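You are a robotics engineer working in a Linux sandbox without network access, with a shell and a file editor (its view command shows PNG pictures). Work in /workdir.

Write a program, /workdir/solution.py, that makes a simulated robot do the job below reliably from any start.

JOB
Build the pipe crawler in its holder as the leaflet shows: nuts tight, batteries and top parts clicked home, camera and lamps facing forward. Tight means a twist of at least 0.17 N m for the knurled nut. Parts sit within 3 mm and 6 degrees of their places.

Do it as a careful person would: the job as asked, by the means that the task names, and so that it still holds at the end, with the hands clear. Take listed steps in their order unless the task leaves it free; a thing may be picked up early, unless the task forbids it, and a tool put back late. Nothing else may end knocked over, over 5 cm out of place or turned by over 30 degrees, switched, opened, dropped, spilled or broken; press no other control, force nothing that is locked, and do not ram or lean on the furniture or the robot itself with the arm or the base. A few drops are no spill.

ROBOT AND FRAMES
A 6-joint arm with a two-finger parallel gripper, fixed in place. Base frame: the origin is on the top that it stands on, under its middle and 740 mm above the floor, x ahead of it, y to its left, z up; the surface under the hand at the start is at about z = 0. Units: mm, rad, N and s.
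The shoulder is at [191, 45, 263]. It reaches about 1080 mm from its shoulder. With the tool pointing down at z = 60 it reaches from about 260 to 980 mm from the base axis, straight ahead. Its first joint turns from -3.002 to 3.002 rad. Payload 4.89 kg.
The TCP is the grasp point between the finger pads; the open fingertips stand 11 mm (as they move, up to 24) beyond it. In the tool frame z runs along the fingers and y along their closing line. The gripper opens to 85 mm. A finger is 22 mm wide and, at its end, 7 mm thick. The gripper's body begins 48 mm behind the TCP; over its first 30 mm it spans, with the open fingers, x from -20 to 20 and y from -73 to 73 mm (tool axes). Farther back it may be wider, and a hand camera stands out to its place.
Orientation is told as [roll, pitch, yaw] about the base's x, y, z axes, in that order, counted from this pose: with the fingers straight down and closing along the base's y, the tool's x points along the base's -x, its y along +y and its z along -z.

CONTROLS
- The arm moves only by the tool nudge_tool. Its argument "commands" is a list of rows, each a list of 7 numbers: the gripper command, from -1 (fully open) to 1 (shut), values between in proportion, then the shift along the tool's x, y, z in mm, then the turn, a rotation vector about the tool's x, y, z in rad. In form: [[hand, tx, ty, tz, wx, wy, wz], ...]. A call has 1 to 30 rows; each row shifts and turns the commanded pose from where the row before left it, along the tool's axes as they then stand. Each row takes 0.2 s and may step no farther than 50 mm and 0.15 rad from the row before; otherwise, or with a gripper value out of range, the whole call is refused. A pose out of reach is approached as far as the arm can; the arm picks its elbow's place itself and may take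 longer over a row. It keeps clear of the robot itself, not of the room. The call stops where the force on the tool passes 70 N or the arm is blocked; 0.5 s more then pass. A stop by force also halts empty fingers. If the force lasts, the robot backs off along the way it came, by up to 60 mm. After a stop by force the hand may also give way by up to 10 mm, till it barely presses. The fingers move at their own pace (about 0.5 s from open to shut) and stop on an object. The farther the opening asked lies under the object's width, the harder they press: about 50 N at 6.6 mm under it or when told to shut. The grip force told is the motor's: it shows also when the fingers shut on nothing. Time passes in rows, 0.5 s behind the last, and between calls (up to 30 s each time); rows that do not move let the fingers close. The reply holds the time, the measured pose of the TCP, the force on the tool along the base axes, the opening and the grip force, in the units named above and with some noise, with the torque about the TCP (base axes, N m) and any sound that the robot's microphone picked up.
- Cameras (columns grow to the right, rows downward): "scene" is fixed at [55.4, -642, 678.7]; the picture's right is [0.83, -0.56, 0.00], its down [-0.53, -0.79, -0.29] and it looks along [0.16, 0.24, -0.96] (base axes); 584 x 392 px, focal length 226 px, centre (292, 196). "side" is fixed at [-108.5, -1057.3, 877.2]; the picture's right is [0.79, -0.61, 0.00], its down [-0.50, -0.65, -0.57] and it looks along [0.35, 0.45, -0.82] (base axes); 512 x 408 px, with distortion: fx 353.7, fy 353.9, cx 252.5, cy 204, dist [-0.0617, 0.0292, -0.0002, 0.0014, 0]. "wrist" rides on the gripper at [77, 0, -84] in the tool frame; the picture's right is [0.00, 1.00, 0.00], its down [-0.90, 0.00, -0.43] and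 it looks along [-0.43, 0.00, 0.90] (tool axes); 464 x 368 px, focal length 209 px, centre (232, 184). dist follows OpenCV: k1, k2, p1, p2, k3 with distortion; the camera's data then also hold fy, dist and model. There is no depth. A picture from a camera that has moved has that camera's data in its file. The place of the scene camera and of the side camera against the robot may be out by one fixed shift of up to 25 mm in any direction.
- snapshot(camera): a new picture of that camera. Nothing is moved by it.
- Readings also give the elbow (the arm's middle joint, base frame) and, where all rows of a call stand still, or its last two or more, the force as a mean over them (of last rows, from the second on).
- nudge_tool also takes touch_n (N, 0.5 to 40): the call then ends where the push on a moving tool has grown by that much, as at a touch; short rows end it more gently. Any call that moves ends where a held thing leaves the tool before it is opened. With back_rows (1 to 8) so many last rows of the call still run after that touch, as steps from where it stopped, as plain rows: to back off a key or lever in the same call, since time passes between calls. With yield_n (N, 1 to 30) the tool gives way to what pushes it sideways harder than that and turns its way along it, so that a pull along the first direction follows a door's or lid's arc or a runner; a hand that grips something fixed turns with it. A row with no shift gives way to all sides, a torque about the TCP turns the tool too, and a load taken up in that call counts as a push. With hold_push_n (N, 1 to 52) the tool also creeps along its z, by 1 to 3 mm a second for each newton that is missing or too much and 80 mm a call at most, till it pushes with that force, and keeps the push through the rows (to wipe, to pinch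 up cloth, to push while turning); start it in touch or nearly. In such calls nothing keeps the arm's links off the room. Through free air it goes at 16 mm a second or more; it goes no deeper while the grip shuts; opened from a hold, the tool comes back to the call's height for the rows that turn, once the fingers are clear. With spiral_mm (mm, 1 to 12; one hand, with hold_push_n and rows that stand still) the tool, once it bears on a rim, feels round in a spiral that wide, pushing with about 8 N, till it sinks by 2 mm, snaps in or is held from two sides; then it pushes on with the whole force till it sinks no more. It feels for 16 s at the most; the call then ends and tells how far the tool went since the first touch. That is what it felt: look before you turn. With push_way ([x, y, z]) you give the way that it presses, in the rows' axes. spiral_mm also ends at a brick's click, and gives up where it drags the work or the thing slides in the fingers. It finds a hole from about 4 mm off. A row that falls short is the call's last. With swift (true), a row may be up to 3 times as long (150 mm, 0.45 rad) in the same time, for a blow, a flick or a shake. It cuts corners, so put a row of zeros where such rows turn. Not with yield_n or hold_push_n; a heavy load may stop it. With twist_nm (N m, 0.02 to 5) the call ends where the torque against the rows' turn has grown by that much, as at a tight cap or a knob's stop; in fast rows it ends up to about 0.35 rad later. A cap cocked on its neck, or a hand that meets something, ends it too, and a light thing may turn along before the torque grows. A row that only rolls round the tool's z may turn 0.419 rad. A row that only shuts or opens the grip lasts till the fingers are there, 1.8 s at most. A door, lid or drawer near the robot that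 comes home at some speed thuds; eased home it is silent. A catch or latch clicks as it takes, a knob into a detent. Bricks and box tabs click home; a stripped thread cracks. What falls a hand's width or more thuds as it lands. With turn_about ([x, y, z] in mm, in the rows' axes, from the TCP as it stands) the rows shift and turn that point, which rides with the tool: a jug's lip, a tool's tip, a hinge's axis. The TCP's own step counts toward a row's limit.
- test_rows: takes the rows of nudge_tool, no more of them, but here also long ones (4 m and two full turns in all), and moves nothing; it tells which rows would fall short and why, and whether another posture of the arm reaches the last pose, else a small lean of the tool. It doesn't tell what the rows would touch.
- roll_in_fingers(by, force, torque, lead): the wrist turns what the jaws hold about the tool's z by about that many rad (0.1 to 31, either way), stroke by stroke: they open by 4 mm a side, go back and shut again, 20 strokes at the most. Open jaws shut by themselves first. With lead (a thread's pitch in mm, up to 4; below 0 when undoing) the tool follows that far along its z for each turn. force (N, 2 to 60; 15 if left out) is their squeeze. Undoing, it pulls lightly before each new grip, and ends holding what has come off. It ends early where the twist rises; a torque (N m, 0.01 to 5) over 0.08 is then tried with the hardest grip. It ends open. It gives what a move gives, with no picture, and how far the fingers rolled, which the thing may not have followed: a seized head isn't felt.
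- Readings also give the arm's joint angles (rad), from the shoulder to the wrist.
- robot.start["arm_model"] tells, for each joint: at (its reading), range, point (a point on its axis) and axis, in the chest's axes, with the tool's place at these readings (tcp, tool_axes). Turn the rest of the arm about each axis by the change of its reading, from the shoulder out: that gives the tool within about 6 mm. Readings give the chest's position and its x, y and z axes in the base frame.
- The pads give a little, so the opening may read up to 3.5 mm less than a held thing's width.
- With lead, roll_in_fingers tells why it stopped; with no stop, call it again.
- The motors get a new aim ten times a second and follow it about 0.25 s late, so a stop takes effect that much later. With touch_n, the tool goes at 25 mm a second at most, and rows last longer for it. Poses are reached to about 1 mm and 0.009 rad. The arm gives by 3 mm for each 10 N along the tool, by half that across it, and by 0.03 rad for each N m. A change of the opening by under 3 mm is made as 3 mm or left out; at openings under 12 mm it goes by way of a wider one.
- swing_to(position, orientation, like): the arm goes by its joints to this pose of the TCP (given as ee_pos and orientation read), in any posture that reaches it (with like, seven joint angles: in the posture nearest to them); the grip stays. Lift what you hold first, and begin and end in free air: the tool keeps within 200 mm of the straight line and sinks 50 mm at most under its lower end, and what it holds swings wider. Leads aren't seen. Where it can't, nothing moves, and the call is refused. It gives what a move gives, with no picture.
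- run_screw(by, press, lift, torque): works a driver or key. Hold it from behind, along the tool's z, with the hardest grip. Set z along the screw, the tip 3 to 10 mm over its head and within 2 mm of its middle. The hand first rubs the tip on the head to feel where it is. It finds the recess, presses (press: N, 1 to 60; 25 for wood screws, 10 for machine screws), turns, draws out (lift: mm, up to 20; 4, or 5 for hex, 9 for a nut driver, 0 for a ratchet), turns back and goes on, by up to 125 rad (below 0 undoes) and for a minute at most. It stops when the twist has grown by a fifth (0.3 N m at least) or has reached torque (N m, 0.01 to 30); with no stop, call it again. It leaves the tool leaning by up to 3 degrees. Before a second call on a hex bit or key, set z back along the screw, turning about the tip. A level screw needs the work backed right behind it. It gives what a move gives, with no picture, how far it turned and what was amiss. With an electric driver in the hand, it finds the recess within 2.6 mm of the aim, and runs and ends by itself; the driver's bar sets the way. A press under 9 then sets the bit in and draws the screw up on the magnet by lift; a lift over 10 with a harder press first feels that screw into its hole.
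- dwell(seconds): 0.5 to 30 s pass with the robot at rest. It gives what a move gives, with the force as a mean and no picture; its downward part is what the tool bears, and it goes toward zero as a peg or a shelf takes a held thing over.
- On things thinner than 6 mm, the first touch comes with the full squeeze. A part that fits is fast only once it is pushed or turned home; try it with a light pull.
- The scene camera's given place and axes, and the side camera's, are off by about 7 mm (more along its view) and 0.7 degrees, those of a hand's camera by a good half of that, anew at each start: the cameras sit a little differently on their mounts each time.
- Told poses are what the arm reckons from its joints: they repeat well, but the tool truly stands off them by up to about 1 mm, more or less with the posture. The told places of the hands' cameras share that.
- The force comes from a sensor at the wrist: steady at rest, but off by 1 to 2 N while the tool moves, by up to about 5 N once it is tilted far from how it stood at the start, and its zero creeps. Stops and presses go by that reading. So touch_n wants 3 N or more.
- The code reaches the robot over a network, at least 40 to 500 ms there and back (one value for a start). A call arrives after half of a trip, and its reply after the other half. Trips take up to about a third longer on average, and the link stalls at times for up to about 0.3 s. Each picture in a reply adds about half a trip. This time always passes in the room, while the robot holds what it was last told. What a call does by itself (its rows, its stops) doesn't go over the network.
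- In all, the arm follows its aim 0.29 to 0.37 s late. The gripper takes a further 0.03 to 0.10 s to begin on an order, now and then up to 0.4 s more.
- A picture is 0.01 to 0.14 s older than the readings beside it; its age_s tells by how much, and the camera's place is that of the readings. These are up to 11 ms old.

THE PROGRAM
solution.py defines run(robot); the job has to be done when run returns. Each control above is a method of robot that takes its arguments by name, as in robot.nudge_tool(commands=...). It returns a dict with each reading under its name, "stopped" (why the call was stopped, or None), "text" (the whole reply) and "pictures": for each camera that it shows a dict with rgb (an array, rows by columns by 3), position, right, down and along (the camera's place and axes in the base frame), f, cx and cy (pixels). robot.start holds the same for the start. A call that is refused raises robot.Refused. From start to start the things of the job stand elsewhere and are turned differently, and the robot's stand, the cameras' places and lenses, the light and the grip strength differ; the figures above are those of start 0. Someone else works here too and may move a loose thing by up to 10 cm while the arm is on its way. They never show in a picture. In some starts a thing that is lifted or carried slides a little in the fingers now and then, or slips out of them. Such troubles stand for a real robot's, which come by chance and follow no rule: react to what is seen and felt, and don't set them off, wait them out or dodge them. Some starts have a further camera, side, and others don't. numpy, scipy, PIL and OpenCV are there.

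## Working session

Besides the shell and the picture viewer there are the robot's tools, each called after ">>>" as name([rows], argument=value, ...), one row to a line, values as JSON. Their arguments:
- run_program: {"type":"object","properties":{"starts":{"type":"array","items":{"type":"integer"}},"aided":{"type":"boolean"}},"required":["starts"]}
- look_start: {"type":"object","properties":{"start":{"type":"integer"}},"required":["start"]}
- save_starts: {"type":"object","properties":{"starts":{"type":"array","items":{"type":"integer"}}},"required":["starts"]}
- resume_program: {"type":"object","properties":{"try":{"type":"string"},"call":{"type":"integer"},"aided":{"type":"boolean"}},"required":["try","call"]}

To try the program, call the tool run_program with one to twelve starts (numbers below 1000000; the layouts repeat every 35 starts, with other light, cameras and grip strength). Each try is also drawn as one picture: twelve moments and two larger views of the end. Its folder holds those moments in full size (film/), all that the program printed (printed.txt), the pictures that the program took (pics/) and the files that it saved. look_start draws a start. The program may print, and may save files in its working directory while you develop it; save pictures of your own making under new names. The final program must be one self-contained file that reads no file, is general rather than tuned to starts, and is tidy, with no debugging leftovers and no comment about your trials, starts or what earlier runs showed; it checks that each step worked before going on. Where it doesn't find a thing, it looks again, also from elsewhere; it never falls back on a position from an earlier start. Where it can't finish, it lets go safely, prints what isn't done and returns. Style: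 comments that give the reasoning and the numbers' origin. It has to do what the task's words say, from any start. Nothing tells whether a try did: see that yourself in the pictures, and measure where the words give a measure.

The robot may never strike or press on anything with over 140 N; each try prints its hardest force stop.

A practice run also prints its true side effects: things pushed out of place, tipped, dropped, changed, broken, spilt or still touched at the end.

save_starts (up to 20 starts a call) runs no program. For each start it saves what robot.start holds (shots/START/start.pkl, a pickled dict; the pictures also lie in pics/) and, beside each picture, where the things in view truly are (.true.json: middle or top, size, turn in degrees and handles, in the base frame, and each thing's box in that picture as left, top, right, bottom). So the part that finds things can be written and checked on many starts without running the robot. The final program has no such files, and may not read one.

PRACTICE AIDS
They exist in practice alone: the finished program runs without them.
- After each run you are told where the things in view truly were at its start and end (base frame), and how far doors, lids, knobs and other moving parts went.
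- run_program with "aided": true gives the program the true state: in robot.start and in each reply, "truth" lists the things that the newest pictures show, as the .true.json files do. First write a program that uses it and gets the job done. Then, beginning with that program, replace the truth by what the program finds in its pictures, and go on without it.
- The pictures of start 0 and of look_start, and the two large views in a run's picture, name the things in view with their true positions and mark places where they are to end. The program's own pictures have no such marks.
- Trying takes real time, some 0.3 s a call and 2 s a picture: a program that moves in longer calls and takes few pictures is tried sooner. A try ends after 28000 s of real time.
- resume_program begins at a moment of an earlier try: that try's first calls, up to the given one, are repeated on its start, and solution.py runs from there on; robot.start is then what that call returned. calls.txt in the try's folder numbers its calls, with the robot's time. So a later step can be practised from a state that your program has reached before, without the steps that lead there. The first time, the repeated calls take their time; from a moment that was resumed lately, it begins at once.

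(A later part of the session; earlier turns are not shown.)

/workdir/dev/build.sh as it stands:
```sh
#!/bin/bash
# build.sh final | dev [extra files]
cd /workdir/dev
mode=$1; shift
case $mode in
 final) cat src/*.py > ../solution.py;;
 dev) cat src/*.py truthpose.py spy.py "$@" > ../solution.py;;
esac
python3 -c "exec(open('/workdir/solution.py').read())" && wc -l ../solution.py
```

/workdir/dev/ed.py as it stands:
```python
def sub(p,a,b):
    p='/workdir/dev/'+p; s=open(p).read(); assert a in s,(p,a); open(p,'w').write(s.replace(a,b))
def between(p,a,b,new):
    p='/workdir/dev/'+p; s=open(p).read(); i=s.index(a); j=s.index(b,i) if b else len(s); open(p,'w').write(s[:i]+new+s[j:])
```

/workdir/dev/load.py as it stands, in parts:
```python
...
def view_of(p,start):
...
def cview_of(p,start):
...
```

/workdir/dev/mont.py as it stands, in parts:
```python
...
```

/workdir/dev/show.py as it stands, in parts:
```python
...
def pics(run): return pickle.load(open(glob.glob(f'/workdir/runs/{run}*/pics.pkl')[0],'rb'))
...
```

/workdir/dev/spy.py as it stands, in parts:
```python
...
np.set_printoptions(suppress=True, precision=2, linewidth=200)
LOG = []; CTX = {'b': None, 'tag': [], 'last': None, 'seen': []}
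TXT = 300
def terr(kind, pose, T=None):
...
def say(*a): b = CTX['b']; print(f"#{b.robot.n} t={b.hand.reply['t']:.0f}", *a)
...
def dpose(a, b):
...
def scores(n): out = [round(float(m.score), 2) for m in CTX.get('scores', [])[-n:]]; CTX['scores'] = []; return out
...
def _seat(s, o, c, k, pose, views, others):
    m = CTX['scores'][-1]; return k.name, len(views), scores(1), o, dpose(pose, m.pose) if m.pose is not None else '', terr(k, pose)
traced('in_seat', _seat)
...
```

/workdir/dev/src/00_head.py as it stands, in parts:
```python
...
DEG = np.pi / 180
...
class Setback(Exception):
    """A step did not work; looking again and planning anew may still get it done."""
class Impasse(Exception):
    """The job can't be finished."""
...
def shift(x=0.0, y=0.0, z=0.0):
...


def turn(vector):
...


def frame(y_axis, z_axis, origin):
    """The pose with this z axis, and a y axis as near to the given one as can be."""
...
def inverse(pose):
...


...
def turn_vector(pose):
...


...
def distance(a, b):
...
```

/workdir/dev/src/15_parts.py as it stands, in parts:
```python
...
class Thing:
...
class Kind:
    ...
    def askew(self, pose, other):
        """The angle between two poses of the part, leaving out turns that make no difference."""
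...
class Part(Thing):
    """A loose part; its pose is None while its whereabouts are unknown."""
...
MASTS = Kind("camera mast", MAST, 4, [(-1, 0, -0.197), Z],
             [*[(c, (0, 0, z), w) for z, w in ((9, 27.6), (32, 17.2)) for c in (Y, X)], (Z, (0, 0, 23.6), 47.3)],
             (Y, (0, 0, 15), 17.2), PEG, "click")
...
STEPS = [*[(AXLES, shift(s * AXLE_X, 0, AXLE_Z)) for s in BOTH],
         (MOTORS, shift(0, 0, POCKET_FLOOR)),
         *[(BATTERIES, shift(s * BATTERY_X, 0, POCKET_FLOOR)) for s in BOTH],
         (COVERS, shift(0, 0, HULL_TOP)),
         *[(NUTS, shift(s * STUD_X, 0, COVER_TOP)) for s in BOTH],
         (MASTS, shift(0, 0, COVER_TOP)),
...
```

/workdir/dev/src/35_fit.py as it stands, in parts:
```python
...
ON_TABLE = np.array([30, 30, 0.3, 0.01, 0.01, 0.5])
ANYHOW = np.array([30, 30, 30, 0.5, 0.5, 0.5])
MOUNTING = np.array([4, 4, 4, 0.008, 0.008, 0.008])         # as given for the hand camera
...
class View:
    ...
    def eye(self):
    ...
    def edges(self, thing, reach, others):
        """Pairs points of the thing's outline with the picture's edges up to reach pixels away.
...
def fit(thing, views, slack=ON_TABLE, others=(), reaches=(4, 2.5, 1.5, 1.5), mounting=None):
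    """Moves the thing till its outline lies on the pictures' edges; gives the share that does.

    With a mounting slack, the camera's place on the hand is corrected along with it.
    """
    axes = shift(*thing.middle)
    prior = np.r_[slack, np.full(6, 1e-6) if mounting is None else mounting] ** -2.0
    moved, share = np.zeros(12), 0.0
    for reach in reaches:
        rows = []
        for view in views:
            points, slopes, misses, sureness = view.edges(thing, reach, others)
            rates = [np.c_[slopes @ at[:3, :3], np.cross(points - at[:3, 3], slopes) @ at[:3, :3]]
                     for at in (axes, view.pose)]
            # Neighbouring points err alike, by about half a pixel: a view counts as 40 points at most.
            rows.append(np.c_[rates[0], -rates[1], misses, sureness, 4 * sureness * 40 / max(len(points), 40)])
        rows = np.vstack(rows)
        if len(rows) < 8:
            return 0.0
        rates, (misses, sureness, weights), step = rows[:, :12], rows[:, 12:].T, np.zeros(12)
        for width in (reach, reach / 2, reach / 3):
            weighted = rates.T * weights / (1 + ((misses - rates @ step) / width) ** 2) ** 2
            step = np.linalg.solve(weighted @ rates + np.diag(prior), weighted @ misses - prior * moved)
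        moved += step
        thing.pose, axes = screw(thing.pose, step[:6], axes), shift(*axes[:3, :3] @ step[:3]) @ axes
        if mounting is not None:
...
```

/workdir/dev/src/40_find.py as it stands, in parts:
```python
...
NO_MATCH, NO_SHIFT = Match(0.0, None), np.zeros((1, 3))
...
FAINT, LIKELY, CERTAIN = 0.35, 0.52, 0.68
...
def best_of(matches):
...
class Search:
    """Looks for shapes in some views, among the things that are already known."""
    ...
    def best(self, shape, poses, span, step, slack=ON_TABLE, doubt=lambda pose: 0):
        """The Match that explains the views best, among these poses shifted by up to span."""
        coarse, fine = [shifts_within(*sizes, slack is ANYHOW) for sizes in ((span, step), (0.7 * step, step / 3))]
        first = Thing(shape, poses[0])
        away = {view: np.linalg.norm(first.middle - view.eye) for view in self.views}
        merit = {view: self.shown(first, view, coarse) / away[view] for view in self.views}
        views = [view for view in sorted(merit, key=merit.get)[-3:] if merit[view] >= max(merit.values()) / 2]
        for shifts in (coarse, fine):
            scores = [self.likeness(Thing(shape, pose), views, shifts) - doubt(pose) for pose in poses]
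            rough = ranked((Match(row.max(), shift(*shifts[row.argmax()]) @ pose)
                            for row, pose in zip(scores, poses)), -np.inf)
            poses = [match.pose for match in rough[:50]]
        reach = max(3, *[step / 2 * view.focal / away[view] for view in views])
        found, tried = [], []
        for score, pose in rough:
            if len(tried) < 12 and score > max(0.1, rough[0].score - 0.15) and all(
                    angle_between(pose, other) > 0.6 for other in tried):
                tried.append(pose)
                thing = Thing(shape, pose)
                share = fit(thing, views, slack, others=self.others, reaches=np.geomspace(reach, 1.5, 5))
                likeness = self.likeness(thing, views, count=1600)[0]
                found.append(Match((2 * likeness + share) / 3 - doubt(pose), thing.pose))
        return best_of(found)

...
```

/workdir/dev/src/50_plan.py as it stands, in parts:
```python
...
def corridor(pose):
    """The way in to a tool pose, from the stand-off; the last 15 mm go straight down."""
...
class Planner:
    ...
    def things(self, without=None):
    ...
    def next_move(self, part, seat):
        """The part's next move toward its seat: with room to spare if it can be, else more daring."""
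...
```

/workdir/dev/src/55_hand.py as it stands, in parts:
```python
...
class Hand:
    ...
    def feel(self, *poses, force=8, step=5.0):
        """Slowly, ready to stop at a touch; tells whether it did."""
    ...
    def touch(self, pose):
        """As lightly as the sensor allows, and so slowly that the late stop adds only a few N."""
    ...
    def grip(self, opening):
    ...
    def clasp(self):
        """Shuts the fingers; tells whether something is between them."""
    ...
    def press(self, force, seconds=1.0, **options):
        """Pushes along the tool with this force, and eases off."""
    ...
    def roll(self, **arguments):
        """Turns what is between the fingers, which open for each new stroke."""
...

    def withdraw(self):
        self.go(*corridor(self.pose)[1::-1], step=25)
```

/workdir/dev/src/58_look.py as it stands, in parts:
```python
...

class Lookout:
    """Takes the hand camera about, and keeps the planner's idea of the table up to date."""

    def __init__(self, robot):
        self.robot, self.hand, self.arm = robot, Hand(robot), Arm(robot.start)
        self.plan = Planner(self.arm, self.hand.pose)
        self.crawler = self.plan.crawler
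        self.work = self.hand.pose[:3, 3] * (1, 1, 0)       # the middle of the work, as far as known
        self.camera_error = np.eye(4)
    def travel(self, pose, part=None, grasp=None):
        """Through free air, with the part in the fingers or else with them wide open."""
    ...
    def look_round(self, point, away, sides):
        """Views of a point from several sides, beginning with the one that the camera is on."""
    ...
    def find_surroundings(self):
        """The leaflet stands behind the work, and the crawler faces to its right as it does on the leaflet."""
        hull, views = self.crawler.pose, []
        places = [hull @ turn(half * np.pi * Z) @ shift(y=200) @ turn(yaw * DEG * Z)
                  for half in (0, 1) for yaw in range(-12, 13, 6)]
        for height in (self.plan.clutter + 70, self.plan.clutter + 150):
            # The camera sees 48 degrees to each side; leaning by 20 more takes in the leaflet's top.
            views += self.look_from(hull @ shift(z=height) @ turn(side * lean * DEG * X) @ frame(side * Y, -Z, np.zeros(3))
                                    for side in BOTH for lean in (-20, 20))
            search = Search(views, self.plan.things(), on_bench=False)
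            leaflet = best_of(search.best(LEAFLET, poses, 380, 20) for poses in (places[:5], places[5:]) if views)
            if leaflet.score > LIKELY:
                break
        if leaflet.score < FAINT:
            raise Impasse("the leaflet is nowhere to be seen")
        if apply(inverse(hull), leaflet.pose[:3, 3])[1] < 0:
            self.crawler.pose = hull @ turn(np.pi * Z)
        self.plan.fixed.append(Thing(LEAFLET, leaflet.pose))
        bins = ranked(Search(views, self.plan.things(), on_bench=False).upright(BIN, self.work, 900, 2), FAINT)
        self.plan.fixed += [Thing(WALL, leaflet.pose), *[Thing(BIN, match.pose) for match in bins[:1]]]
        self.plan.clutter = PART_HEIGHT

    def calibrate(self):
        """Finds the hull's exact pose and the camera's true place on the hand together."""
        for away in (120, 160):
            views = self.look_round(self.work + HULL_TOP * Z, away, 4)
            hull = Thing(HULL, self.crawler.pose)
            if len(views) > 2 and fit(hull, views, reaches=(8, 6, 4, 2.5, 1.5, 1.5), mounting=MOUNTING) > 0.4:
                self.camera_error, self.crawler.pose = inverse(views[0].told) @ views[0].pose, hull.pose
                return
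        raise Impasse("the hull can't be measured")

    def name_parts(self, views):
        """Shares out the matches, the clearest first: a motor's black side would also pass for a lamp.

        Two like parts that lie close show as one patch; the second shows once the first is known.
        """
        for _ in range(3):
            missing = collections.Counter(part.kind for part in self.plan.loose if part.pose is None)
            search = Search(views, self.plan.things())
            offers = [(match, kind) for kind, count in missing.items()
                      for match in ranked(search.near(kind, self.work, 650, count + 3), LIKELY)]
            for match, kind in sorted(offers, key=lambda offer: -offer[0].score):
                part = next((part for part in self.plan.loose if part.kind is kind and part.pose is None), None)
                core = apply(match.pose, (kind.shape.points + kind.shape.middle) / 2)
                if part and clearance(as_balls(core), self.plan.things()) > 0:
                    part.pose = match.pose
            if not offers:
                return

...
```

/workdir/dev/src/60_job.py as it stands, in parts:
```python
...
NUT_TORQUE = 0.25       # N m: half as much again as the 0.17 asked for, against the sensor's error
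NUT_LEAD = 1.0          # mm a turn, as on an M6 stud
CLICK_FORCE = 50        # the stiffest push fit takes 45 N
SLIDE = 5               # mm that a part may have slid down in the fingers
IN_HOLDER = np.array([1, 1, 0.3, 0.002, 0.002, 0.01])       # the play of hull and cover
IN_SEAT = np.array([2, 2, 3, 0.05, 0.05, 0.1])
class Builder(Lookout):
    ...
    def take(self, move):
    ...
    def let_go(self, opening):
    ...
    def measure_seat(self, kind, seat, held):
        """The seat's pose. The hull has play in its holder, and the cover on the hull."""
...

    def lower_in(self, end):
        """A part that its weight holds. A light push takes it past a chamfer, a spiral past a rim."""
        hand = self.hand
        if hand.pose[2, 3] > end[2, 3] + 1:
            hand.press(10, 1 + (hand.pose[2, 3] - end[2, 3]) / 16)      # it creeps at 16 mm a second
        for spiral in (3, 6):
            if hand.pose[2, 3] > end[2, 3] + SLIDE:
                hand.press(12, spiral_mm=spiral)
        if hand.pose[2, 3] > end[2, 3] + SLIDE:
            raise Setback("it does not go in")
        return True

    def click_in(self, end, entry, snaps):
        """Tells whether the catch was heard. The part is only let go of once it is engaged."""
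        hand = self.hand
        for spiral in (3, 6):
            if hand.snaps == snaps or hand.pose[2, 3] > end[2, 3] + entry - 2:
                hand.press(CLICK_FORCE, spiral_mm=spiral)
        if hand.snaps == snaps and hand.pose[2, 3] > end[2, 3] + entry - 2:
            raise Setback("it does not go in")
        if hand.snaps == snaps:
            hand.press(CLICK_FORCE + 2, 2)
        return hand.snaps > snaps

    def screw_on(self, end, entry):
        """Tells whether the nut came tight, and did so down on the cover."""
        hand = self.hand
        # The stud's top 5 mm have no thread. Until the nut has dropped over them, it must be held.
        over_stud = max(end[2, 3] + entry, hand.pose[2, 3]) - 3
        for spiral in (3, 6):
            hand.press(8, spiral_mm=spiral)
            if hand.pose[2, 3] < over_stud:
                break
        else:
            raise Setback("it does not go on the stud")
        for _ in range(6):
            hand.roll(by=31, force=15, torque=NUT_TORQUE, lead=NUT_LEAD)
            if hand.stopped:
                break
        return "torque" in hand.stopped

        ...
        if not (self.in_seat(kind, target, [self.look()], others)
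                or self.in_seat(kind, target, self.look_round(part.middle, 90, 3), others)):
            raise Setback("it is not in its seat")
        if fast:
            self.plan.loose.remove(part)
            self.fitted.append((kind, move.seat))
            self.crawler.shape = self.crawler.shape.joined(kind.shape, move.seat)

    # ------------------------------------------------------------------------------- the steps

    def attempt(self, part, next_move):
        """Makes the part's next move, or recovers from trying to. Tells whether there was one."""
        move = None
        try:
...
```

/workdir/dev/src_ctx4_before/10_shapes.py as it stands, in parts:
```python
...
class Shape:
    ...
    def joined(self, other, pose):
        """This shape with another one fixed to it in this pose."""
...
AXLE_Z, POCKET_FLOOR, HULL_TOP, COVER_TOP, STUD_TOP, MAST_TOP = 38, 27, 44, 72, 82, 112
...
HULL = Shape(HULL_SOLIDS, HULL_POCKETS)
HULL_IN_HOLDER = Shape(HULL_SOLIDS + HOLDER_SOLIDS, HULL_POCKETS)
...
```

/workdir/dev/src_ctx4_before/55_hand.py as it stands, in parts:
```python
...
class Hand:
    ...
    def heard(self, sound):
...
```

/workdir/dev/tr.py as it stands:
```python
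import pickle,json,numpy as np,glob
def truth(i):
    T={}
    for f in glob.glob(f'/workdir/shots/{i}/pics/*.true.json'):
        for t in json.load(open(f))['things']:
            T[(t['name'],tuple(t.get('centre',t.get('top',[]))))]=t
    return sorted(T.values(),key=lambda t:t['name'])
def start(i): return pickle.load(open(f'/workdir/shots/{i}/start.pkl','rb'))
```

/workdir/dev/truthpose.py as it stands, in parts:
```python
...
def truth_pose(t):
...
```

View /tmp/v.png

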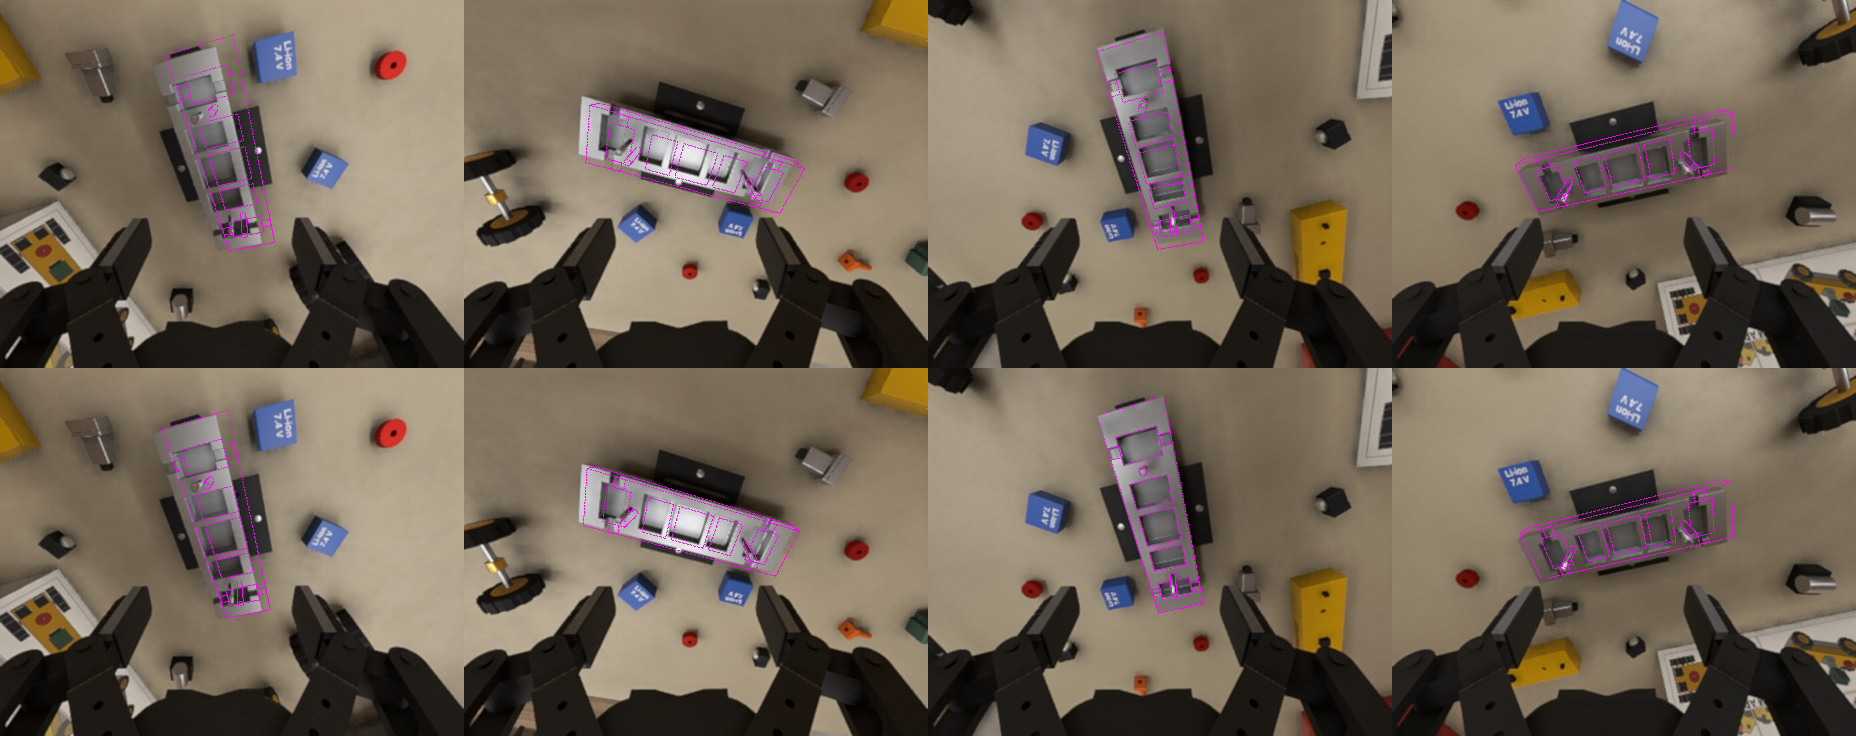

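```bash
cd /workdir/dev; ./py <<'EOF'
from ed import *
between('src/58_look.py','    def calibrate(self','    def name_parts','''    def calibrate(self):
        """Finds the hull's exact pose and the camera's true place on the hand together."""
        for away in (120, 160, 140):
            views = self.look_round(self.work + HULL_TOP * Z, away, 4)
            share, pose, error = calibrated(self.crawler.pose, views)
            if share > 0.4:
                self.crawler.pose, self.camera_error = pose, error
                return
        raise Impasse("the hull can't be measured")

''')
sub('src/58_look.py','''class Lookout:''','''def calibrated(guess, views):
    """The share of the hull's outline that fits, its pose, and the camera's error on the hand.

    Each view shows the hull shifted by that error, which turns with the hand; so views from
    several sides tell the two apart. That gets the fit near enough to settle on the right edges.
    """
    guesses = [guess @ turn(yaw * DEG * Z) for yaw in range(-3, 4)]
    matches = [Search([view], []).best(HULL_IN_HOLDER, guesses, 21, 3, UPRIGHT) for view in views]
    seen = [(view, match.pose[:3, 3]) for view, match in zip(views, matches) if match.score > LIKELY]
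    if len(seen) < 3:
        return 0.0, guess, np.eye(4)
    rates = np.vstack([np.c_[X, Y, -view.pose[:3, :3]] for view, _ in seen])
    x, y, *error = np.linalg.lstsq(rates, np.concatenate([place for _, place in seen]), rcond=None)[0]
    for view in views:
        view.pose = view.pose @ shift(*error)
    hull = Thing(HULL, frame(best_of(matches).pose[:3, 1], Z, (x, y, 0)))
    share = fit(hull, views, reaches=(4, 3, 2, 1.5, 1.5), mounting=MOUNTING)
    return share, hull.pose, inverse(views[0].told) @ views[0].pose


class Lookout:''')
sub('src/35_fit.py','ANYHOW = ','UPRIGHT = np.array([30, 30, 8, 0.01, 0.01, 0.5])\nANYHOW = ')
sub('spy.py','LOG = []; ','''_out = open('log.txt', 'w'); _print = print
def print(*a):
    _print(*a, file=_out, flush=True)
    if not str(a[0]).startswith(('#', '   #')): _print(*a)
LOG = []; ''')
EOF
cat > tcal.py <<'EOF'
from load import *
for run in sys.argv[1:]:
    D=pics(run); P=[p for p in D['pics'] if 'calibrate' in p['name']][:4]
    T=[t for p in P for t in p['truth'] if t['name']=='crawler hull'][0]; H=truth_pose(T)
    for d in ((0,0),(6,6),(-6,4)):
        V=[cview_of(p,D['start']) for p in P]; t0=time.time()
        s,pose,e=calibrated(shift(*d)@P[0]['crawler'],V); E=inverse(H)@pose
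        print(run,f'{s:.2f}',E[:3,3],(turn_vector(E)/DEG),e[:3,3],turn_vector(e)/DEG,f'{time.time()-t0:.1f}s')
EOF
./py 013_start10{1,2,3,4,5,6} < tcal.py; rm -f log.txt
```

```text
013_start101 0.72 [ 1.37 -0.67  0.  ] [-0.06 -0.05 -0.26] [-0.39  0.29 -2.1 ] [0.13 0.02 0.01] 0.7s
013_start101 0.71 [ 1.37 -0.67  0.  ] [-0.06 -0.05 -0.26] [-0.39  0.3  -2.1 ] [0.13 0.02 0.01] 0.6s
013_start101 0.71 [ 1.37 -0.66  0.  ] [-0.05 -0.05 -0.26] [-0.41  0.3  -2.11] [0.13 0.02 0.01] 0.7s
013_start102 0.71 [ 0.17 -0.74  0.  ] [ 0.37 -0.   -0.18] [ 5.63  1.66 -6.13] [0.09 0.38 0.2 ] 0.6s
013_start102 0.71 [ 0.17 -0.74  0.  ] [ 0.36 -0.   -0.17] [ 5.61  1.68 -6.13] [0.09 0.38 0.21] 0.6s
013_start102 0.71 [ 0.17 -0.74  0.  ] [ 0.36 -0.01 -0.17] [ 5.61  1.67 -6.12] [0.09 0.38 0.21] 0.7s
013_start103 0.81 [-1.71  0.12  0.  ] [0.12 0.05 0.52] [ 3.62  1.83 -4.93] [-0.04 -0.05 -0.03] 0.7s
013_start103 0.81 [-1.71  0.12  0.  ] [0.12 0.05 0.52] [ 3.61  1.83 -4.93] [-0.04 -0.05 -0.03] 0.7s
013_start103 0.81 [-1.71  0.12  0.  ] [0.13 0.04 0.52] [ 3.62  1.74 -4.94] [-0.07 -0.05 -0.03] 0.7s
013_start104 0.82 [-0.65  0.16 -0.01] [ 0.11  0.08 -0.06] [-1.55  2.71 -6.52] [0.11 0.06 0.04] 0.6s
013_start104 0.81 [-0.65  0.16 -0.01] [ 0.11  0.08 -0.06] [-1.56  2.69 -6.53] [0.11 0.06 0.04] 0.6s
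013_start104 0.81 [-0.65  0.16 -0.01] [ 0.11  0.08 -0.06] [-1.57  2.7  -6.53] [0.11 0.06 0.04] 0.7s
013_start105 0.79 [-1.78 -0.26  0.  ] [ 0.1   0.06 -0.25] [-1.69  2.55  4.87] [ 0.29 -0.37 -0.21] 0.7s
013_start105 0.78 [-1.78 -0.26  0.  ] [ 0.09  0.05 -0.25] [-1.69  2.57  4.87] [ 0.3  -0.36 -0.21] 0.7s
013_start105 0.79 [-1.78 -0.26  0.  ] [ 0.1   0.06 -0.25] [-1.68  2.55  4.87] [ 0.29 -0.37 -0.21] 0.7s
013_start106 0.72 [0.59 0.27 0.01] [ 0.18  0.03 -0.1 ] [ 2.03 -2.34  7.3 ] [0.26 0.29 0.18] 0.7s
013_start106 0.72 [0.59 0.27 0.01] [ 0.19  0.04 -0.08] [ 1.95 -2.31  7.3 ] [0.27 0.32 0.17] 0.7s
013_start106 0.72 [ 0.6   0.27 -0.  ] [ 0.19  0.03 -0.09] [ 1.98 -2.4   7.32] [0.25 0.31 0.17] 0.6s
```

```bash
cd /workdir/dev; sed -i 's/if share > 0.4:/if share > 0.5:/' src/58_look.py; cat > tseat.py <<'EOF'
from load import *
for run in sys.argv[1:]:
    D=pics(run); last=0
    for p in D['pics']:
        if p['seated']>last:
            last=p['seated']; kind,seat=STEPS[last-1]; H=p['crawler']; v=cview_of(p,D['start'])
            others=[Thing(HULL_IN_HOLDER,H)]+[Thing(k.shape,H@s) for k,s in STEPS[:last-1]]
            out=[]
            for d in (shift(),shift(z=-4),shift(z=-7),shift(4),shift(0,4)):
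                pose=H@d@seat; m=Search([v],others).best(kind.shape,[pose],2,1,IN_SEAT)
                out.append(f'{m.score:.2f} {distance(m.pose,pose):.1f} {kind.askew(m.pose,pose)/DEG:.0f}' if m.pose is not None else 'none')
            print(run[-6:],kind.name.ljust(13),' | '.join(out))
EOF
./py 011_start0 011_start4 < tseat.py
```

```text
start0 wheel axle    0.68 1.0 1 | 0.68 3.4 1 | 0.67 5.9 1 | 0.68 4.6 1 | 0.68 3.5 1
start0 wheel axle    0.72 0.5 1 | 0.72 3.8 1 | 0.72 6.6 1 | 0.72 3.7 1 | 0.72 3.6 1
start0 gear motor    none | none | none | none | none
start0 battery pack  0.63 1.5 2 | 0.62 4.4 2 | 0.62 7.2 2 | 0.52 2.0 3 | 0.63 4.8 2
start0 battery pack  0.74 1.6 1 | 0.69 4.0 1 | 0.69 6.4 1 | 0.72 4.0 1 | 0.74 4.1 1
start0 cover         0.84 0.9 0 | 0.84 4.2 0 | 0.84 7.1 0 | 0.84 4.9 0 | 0.84 3.9 0
start0 knurled nut   0.69 1.1 1 | 0.69 2.8 1 | 0.69 5.1 1 | 0.69 4.3 1 | 0.69 3.0 0
start0 knurled nut   0.74 1.5 1 | 0.75 2.4 1 | 0.75 4.0 0 | 0.75 4.3 1 | 0.75 2.9 1
start0 camera mast   0.68 1.0 1 | 0.67 2.1 1 | 0.67 2.7 1 | 0.68 4.5 1 | 0.67 3.2 1
start0 camera head   0.78 2.3 3 | 0.78 2.3 3 | 0.77 4.6 3 | 0.78 3.9 3 | 0.78 3.4 3
start0 antenna       0.74 2.1 0 | 0.73 1.7 0 | 0.71 2.1 0 | 0.60 4.0 2 | 0.74 4.6 0
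start0 head lamp     0.65 2.2 5 | 0.66 4.5 7 | 0.64 5.5 6 | 0.72 4.6 3 | 0.65 5.8 5
start0 head lamp     0.58 3.0 3 | 0.58 2.6 1 | 0.59 1.9 1 | 0.60 5.0 2 | 0.58 1.2 3
start4 wheel axle    0.63 0.8 1 | 0.62 3.5 1 | 0.62 6.4 1 | 0.62 4.4 1 | 0.63 3.4 0
start4 wheel axle    0.69 1.5 0 | 0.69 4.4 0 | 0.69 7.1 1 | 0.69 2.6 0 | 0.69 4.3 0
start4 gear motor    none | none | none | none | none
start4 battery pack  0.65 1.7 1 | 0.63 4.7 1 | 0.61 7.3 1 | 0.56 2.6 3 | 0.64 3.3 1
start4 battery pack  0.73 1.2 1 | 0.72 4.2 1 | 0.71 6.7 1 | 0.74 3.8 0 | 0.73 3.4 1
start4 cover         0.85 0.5 0 | 0.85 4.0 0 | 0.85 6.9 0 | 0.85 4.1 0 | 0.85 3.5 0
start4 knurled nut   0.70 1.1 1 | 0.70 2.2 1 | 0.70 4.3 1 | 0.70 4.3 2 | 0.70 3.6 1
start4 knurled nut   0.65 1.4 1 | 0.65 2.5 1 | 0.64 4.3 1 | 0.64 5.2 1 | 0.65 4.1 1
start4 camera mast   0.65 2.0 1 | 0.67 1.6 1 | 0.66 2.6 1 | 0.65 4.8 1 | 0.65 3.1 1
start4 camera head   0.76 3.0 2 | 0.76 1.6 2 | 0.76 3.9 2 | 0.76 4.4 2 | 0.76 4.0 2
start4 antenna       0.69 1.6 1 | 0.67 0.6 0 | 0.63 1.4 1 | 0.67 5.5 1 | 0.69 3.9 1
start4 head lamp     0.71 3.2 1 | 0.73 2.1 1 | 0.62 2.0 3 | 0.71 5.6 1 | 0.61 6.4 5
start4 head lamp     0.60 2.4 1 | 0.61 1.6 1 | 0.61 1.2 1 | 0.62 5.2 1 | 0.60 2.6 1
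```

```bash
cd /workdir/dev; cat > tseat.py <<'EOF'
from load import *
for run in sys.argv[1:]:
    D=pics(run); last=0; prev=None
    for p in D['pics']:
        if p['seated']>last:
            last=p['seated']; kind,seat=STEPS[last-1]; H=p['crawler']; v=view_of(p,D['start'])
            others=[Thing(HULL_IN_HOLDER,H)]+[Thing(k.shape,H@s) for k,s in STEPS[:last-1]]
            out=[]
            for vv,d in ((v,shift()),(v,shift(z=-4)),(v,shift(z=-7)),(v,shift(4)),(v,shift(0,4)),(prev,shift())):
                if vv is None: continue
                pose=H@d@seat; t=Thing(kind.shape,pose); s=fit(t,[vv],IN_SEAT,others)
                out.append(f'{s:.2f} {distance(t.pose,pose):.1f} {kind.askew(t.pose,pose)/DEG:.0f}')
            print(run[-6:],kind.name.ljust(13),' | '.join(out)); prev=v
EOF
./py 011_start0 011_start4 < tseat.py
```

```text
start0 wheel axle    0.60 1.0 1 | 0.59 3.4 1 | 0.58 6.2 1 | 0.40 1.3 2 | 0.60 3.2 1
start0 wheel axle    0.81 0.5 1 | 0.82 3.9 1 | 0.81 6.7 1 | 0.82 3.6 1 | 0.82 3.5 0 | 0.16 2.5 2
start0 gear motor    0.81 2.1 1 | 0.75 2.1 1 | 0.83 6.2 2 | 0.82 2.8 2 | 0.51 2.2 2 | 0.60 0.3 3
start0 battery pack  0.89 1.6 1 | 0.91 4.8 2 | 0.89 7.3 2 | 0.46 1.9 3 | 0.52 3.3 1 | 0.39 0.4 4
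start0 battery pack  0.85 1.7 1 | 0.85 4.6 1 | 0.59 4.2 2 | 0.72 0.4 5 | 0.84 3.8 1 | 0.48 1.2 1
start0 cover         0.89 0.9 0 | 0.89 4.2 0 | 0.89 7.0 0 | 0.73 2.3 1 | 0.89 3.8 0 | 0.24 1.0 1
start0 knurled nut   0.94 1.1 1 | 0.94 3.0 1 | 0.92 5.3 1 | 0.93 4.1 1 | 0.95 2.9 1 | 0.12 1.9 0
start0 knurled nut   0.94 1.6 1 | 0.94 2.4 1 | 0.96 4.6 1 | 0.94 4.3 1 | 0.94 2.4 1 | 0.17 3.1 1
start0 camera mast   0.85 0.9 1 | 0.84 1.6 1 | 0.82 3.6 1 | 0.61 1.8 3 | 0.54 1.3 1 | 0.18 1.7 6
start0 camera head   0.93 2.2 3 | 0.93 2.5 3 | 0.46 2.0 1 | 0.93 3.9 3 | 0.59 3.6 2 | 0.37 4.6 2
start0 antenna       0.73 1.6 1 | 0.73 1.7 0 | 0.71 3.0 0 | 0.46 1.2 1 | 0.33 1.1 1 | 0.13 2.8 1
start0 head lamp     0.77 2.4 4 | 0.75 4.0 5 | 0.74 2.0 1 | 0.50 2.6 5 | 0.78 2.0 3 | 0.00 0.0 0
start0 head lamp     0.67 3.3 1 | 0.68 1.6 1 | 0.72 0.9 1 | 0.43 2.8 4 | 0.54 1.2 1 | 0.38 2.3 1
start4 wheel axle    0.75 0.6 1 | 0.74 3.7 1 | 0.74 6.4 1 | 0.60 2.5 3 | 0.73 3.3 0
start4 wheel axle    0.78 1.5 0 | 0.78 4.4 0 | 0.77 7.0 1 | 0.78 2.4 0 | 0.77 4.2 0 | 0.28 3.9 3
start4 gear motor    0.82 0.8 0 | 0.70 2.0 2 | 0.86 5.5 2 | 0.42 5.0 5 | 0.69 4.2 6 | 0.65 0.5 4
start4 battery pack  0.89 1.6 1 | 0.91 5.0 1 | 0.64 4.9 1 | 0.82 1.8 2 | 0.89 3.1 2 | 0.39 0.9 5
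start4 battery pack  0.91 1.2 1 | 0.69 3.4 1 | 0.60 4.2 2 | 0.82 1.7 2 | 0.90 3.1 1 | 0.59 3.0 6
start4 cover         0.90 0.5 0 | 0.90 4.0 0 | 0.90 6.9 0 | 0.76 2.3 1 | 0.90 3.5 0 | 0.26 2.8 2
start4 knurled nut   0.94 1.2 2 | 0.95 2.2 1 | 0.94 4.6 1 | 0.95 4.3 1 | 0.95 3.5 1 | 0.16 1.2 0
start4 knurled nut   0.91 1.4 1 | 0.91 2.7 1 | 0.86 4.9 0 | 0.91 5.1 1 | 0.91 4.0 1 | 0.16 3.0 2
start4 camera mast   0.85 1.8 1 | 0.85 1.9 1 | 0.84 3.0 1 | 0.62 1.7 2 | 0.64 4.5 6 | 0.18 1.1 2
start4 camera head   0.95 2.9 2 | 0.95 1.6 2 | 0.96 4.0 2 | 0.96 4.4 2 | 0.95 4.0 2 | 0.37 4.3 3
start4 antenna       0.69 2.1 0 | 0.69 0.7 0 | 0.70 2.0 1 | 0.46 1.1 2 | 0.32 2.2 5 | 0.13 3.0 1
start4 head lamp     0.70 2.5 4 | 0.70 0.8 1 | 0.72 3.3 2 | 0.50 2.8 5 | 0.76 4.1 1 | 0.00 0.0 0
start4 head lamp     0.58 1.6 1 | 0.70 1.4 1 | 0.69 1.1 1 | 0.33 1.7 4 | 0.50 2.2 1 | 0.43 0.9 2
```

```bash
cd /workdir/dev; ./py <<'EOF'
from ed import *
J='src/60_job.py'
between(J,'    def lower_in(self','    # ------------------------------------------------------------------------------- the steps','''    def lower_in(self, end):
        """Tells whether the hand got all the way down. A push gets past a chamfer, a spiral past a rim."""
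        hand = self.hand
        if hand.above(end) > 1:
            hand.press(10, 1 + hand.above(end) / 16)        # it creeps at 16 mm a second
        for spiral in SPIRALS:
            if hand.above(end) > SLIDE:
                hand.press(12, spiral_mm=spiral)
        if hand.above(end) > SLIDE:
            raise Setback("it does not go in")
        return hand.above(end) < 1.5

    def click_in(self, end, entry, snaps):
        """Tells whether the catch was heard. The part is not let go of before it is engaged."""
        hand = self.hand
        for spiral in SPIRALS:
            if hand.snaps == snaps:
                hand.press(CLICK_FORCE, spiral_mm=spiral)
        if hand.snaps == snaps:
            if hand.above(end) > entry - 2:
                raise Setback("it does not go in")
            hand.press(CLICK_FORCE + 2, 2)
        return hand.snaps > snaps

    def screw_on(self, end, entry, again):
        """Tells whether the nut came tight. One that has been tried before is first backed off."""
        hand = self.hand
        if again:
            hand.roll(by=-4 * np.pi, force=40, lead=-NUT_LEAD)
            hand.clasp()
        # A nut drops 5 mm over the stud before its thread takes; till then it would fall off.
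        on_stud = max(entry, hand.above(end)) - 3
        for spiral in SPIRALS:
            hand.press(8, spiral_mm=spiral)
            if hand.above(end) < on_stud:
                break
        else:
            raise Setback("it does not go on the stud")
        for _ in range(6):
            hand.roll(by=31, force=15, torque=NUT_TORQUE, lead=NUT_LEAD)
            if hand.stopped:
                break
        return "torque" in hand.stopped

    def in_seat(self, kind, pose, views, others):
        """Whether the views show the part within the 3 mm and 6 degrees that the job allows."""
        piece = Thing(kind.shape, pose)
        return (fit(piece, views, IN_SEAT, others) > 0.45
                and distance(piece.pose, pose) < 3 and kind.askew(piece.pose, pose) < 6 * DEG)

    def fit_in(self, part, move):
        hand, kind, target, snaps = self.hand, part.kind, move.target, self.hand.snaps
        if not move.lodged:
            twin = inverse(self.crawler.pose @ move.seat) @ target
            self.travel(corridor(target @ move.grasp.tool)[0], part, move.grasp)
            target = self.measure_seat(kind, move.seat, Thing(part.shape, hand.pose @ inverse(move.grasp.tool))) @ twin
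            if hand.feel(shift(z=kind.entry + SLIDE + 2) @ target @ move.grasp.tool):
                raise Setback("something is in the way over its seat")
        end = target @ move.grasp.tool
        hand.touch(shift(z=-2) @ end)
        if kind.joint == "weight":
            home = self.lower_in(end)
        elif kind.joint == "click":
            # One that takes the full force in silence at the second go, too, was home already.
            home = self.click_in(end, kind.entry, snaps) or move.lodged
        else:
            home = self.screw_on(end, kind.entry, move.lodged)
        self.let_go(move.grasp.width + 8)
        part.pose = target
        # A catch proves the place; so does a second go, at which the part can't have slid in the grip.
        proven = home and (kind.joint == "click" or move.lodged)
        if not (proven or self.in_seat(kind, target, self.look_round(part.middle, 100, 2), self.plan.things(part))):
            raise Setback("it is not in its seat")
        if home or kind.joint == "weight":
            self.plan.loose.remove(part)
            self.fitted.append((kind, move.seat))
            self.crawler.shape = self.crawler.shape.joined(kind.shape, move.seat)

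''')
sub(J,'IN_HOLDER =','SPIRALS = (3, 6)        # mm: the first covers the errors of sight and arm, the second a shifted grip\nIN_HOLDER =')
sub('src/55_hand.py','    def withdraw(self','''    def above(self, pose):
        return self.pose[2, 3] - pose[2, 3]

    def withdraw(self''')
sub('src/35_fit.py','        rows = np.vstack(rows)\n','        rows = np.vstack(rows)\n')
sub('src/35_fit.py','        rows = []\n','        rows = [np.zeros((0, 15))]\n')
sub('spy.py','''    m = CTX['scores'][-1]; return k.name, len(views), scores(1), o, dpose(pose, m.pose) if m.pose is not None else '', terr(k, pose)''',
'''    t = Thing(k.shape, pose); q = fit(t, views, IN_SEAT, others); return k.name, len(views), f'{q:.2f}', o, dpose(pose, t.pose), terr(k, pose)''')
sub('src/40_find.py','''        coarse, fine = [''','''        if not self.views:
            return NO_MATCH
        coarse, fine = [''')
sub('src/58_look.py',' for poses in (places[:5], places[5:]) if views)',' for poses in (places[:5], places[5:]))')
EOF
cat > retight.py <<'EOF'
_install = Builder.install
def _install2(self, kind, seat):
    if kind is MASTS:
        k, s = self.fitted[-2]; part = Part(k, self.crawler.pose @ s); shape = self.crawler.shape
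        self.crawler.shape = functools.reduce(lambda a, st: a.joined(st[0].shape, st[1]), self.fitted[:-2] + self.fitted[-1:], HULL_IN_HOLDER)
        move = self.plan.next_move(part, s); self.travel(corridor(move.source @ move.grasp.tool)[0]); self.take(move)
        say('RETIGHT'); self.hand.roll(by=3, force=15, torque=0.19, lead=1); self.let_go(33); self.crawler.shape = shape
    _install(self, kind, seat)
Builder.install = _install2
EOF
./build.sh dev retight.py; rm -f log.txt ../log.txt
```

```text
1832 ../solution.py
```

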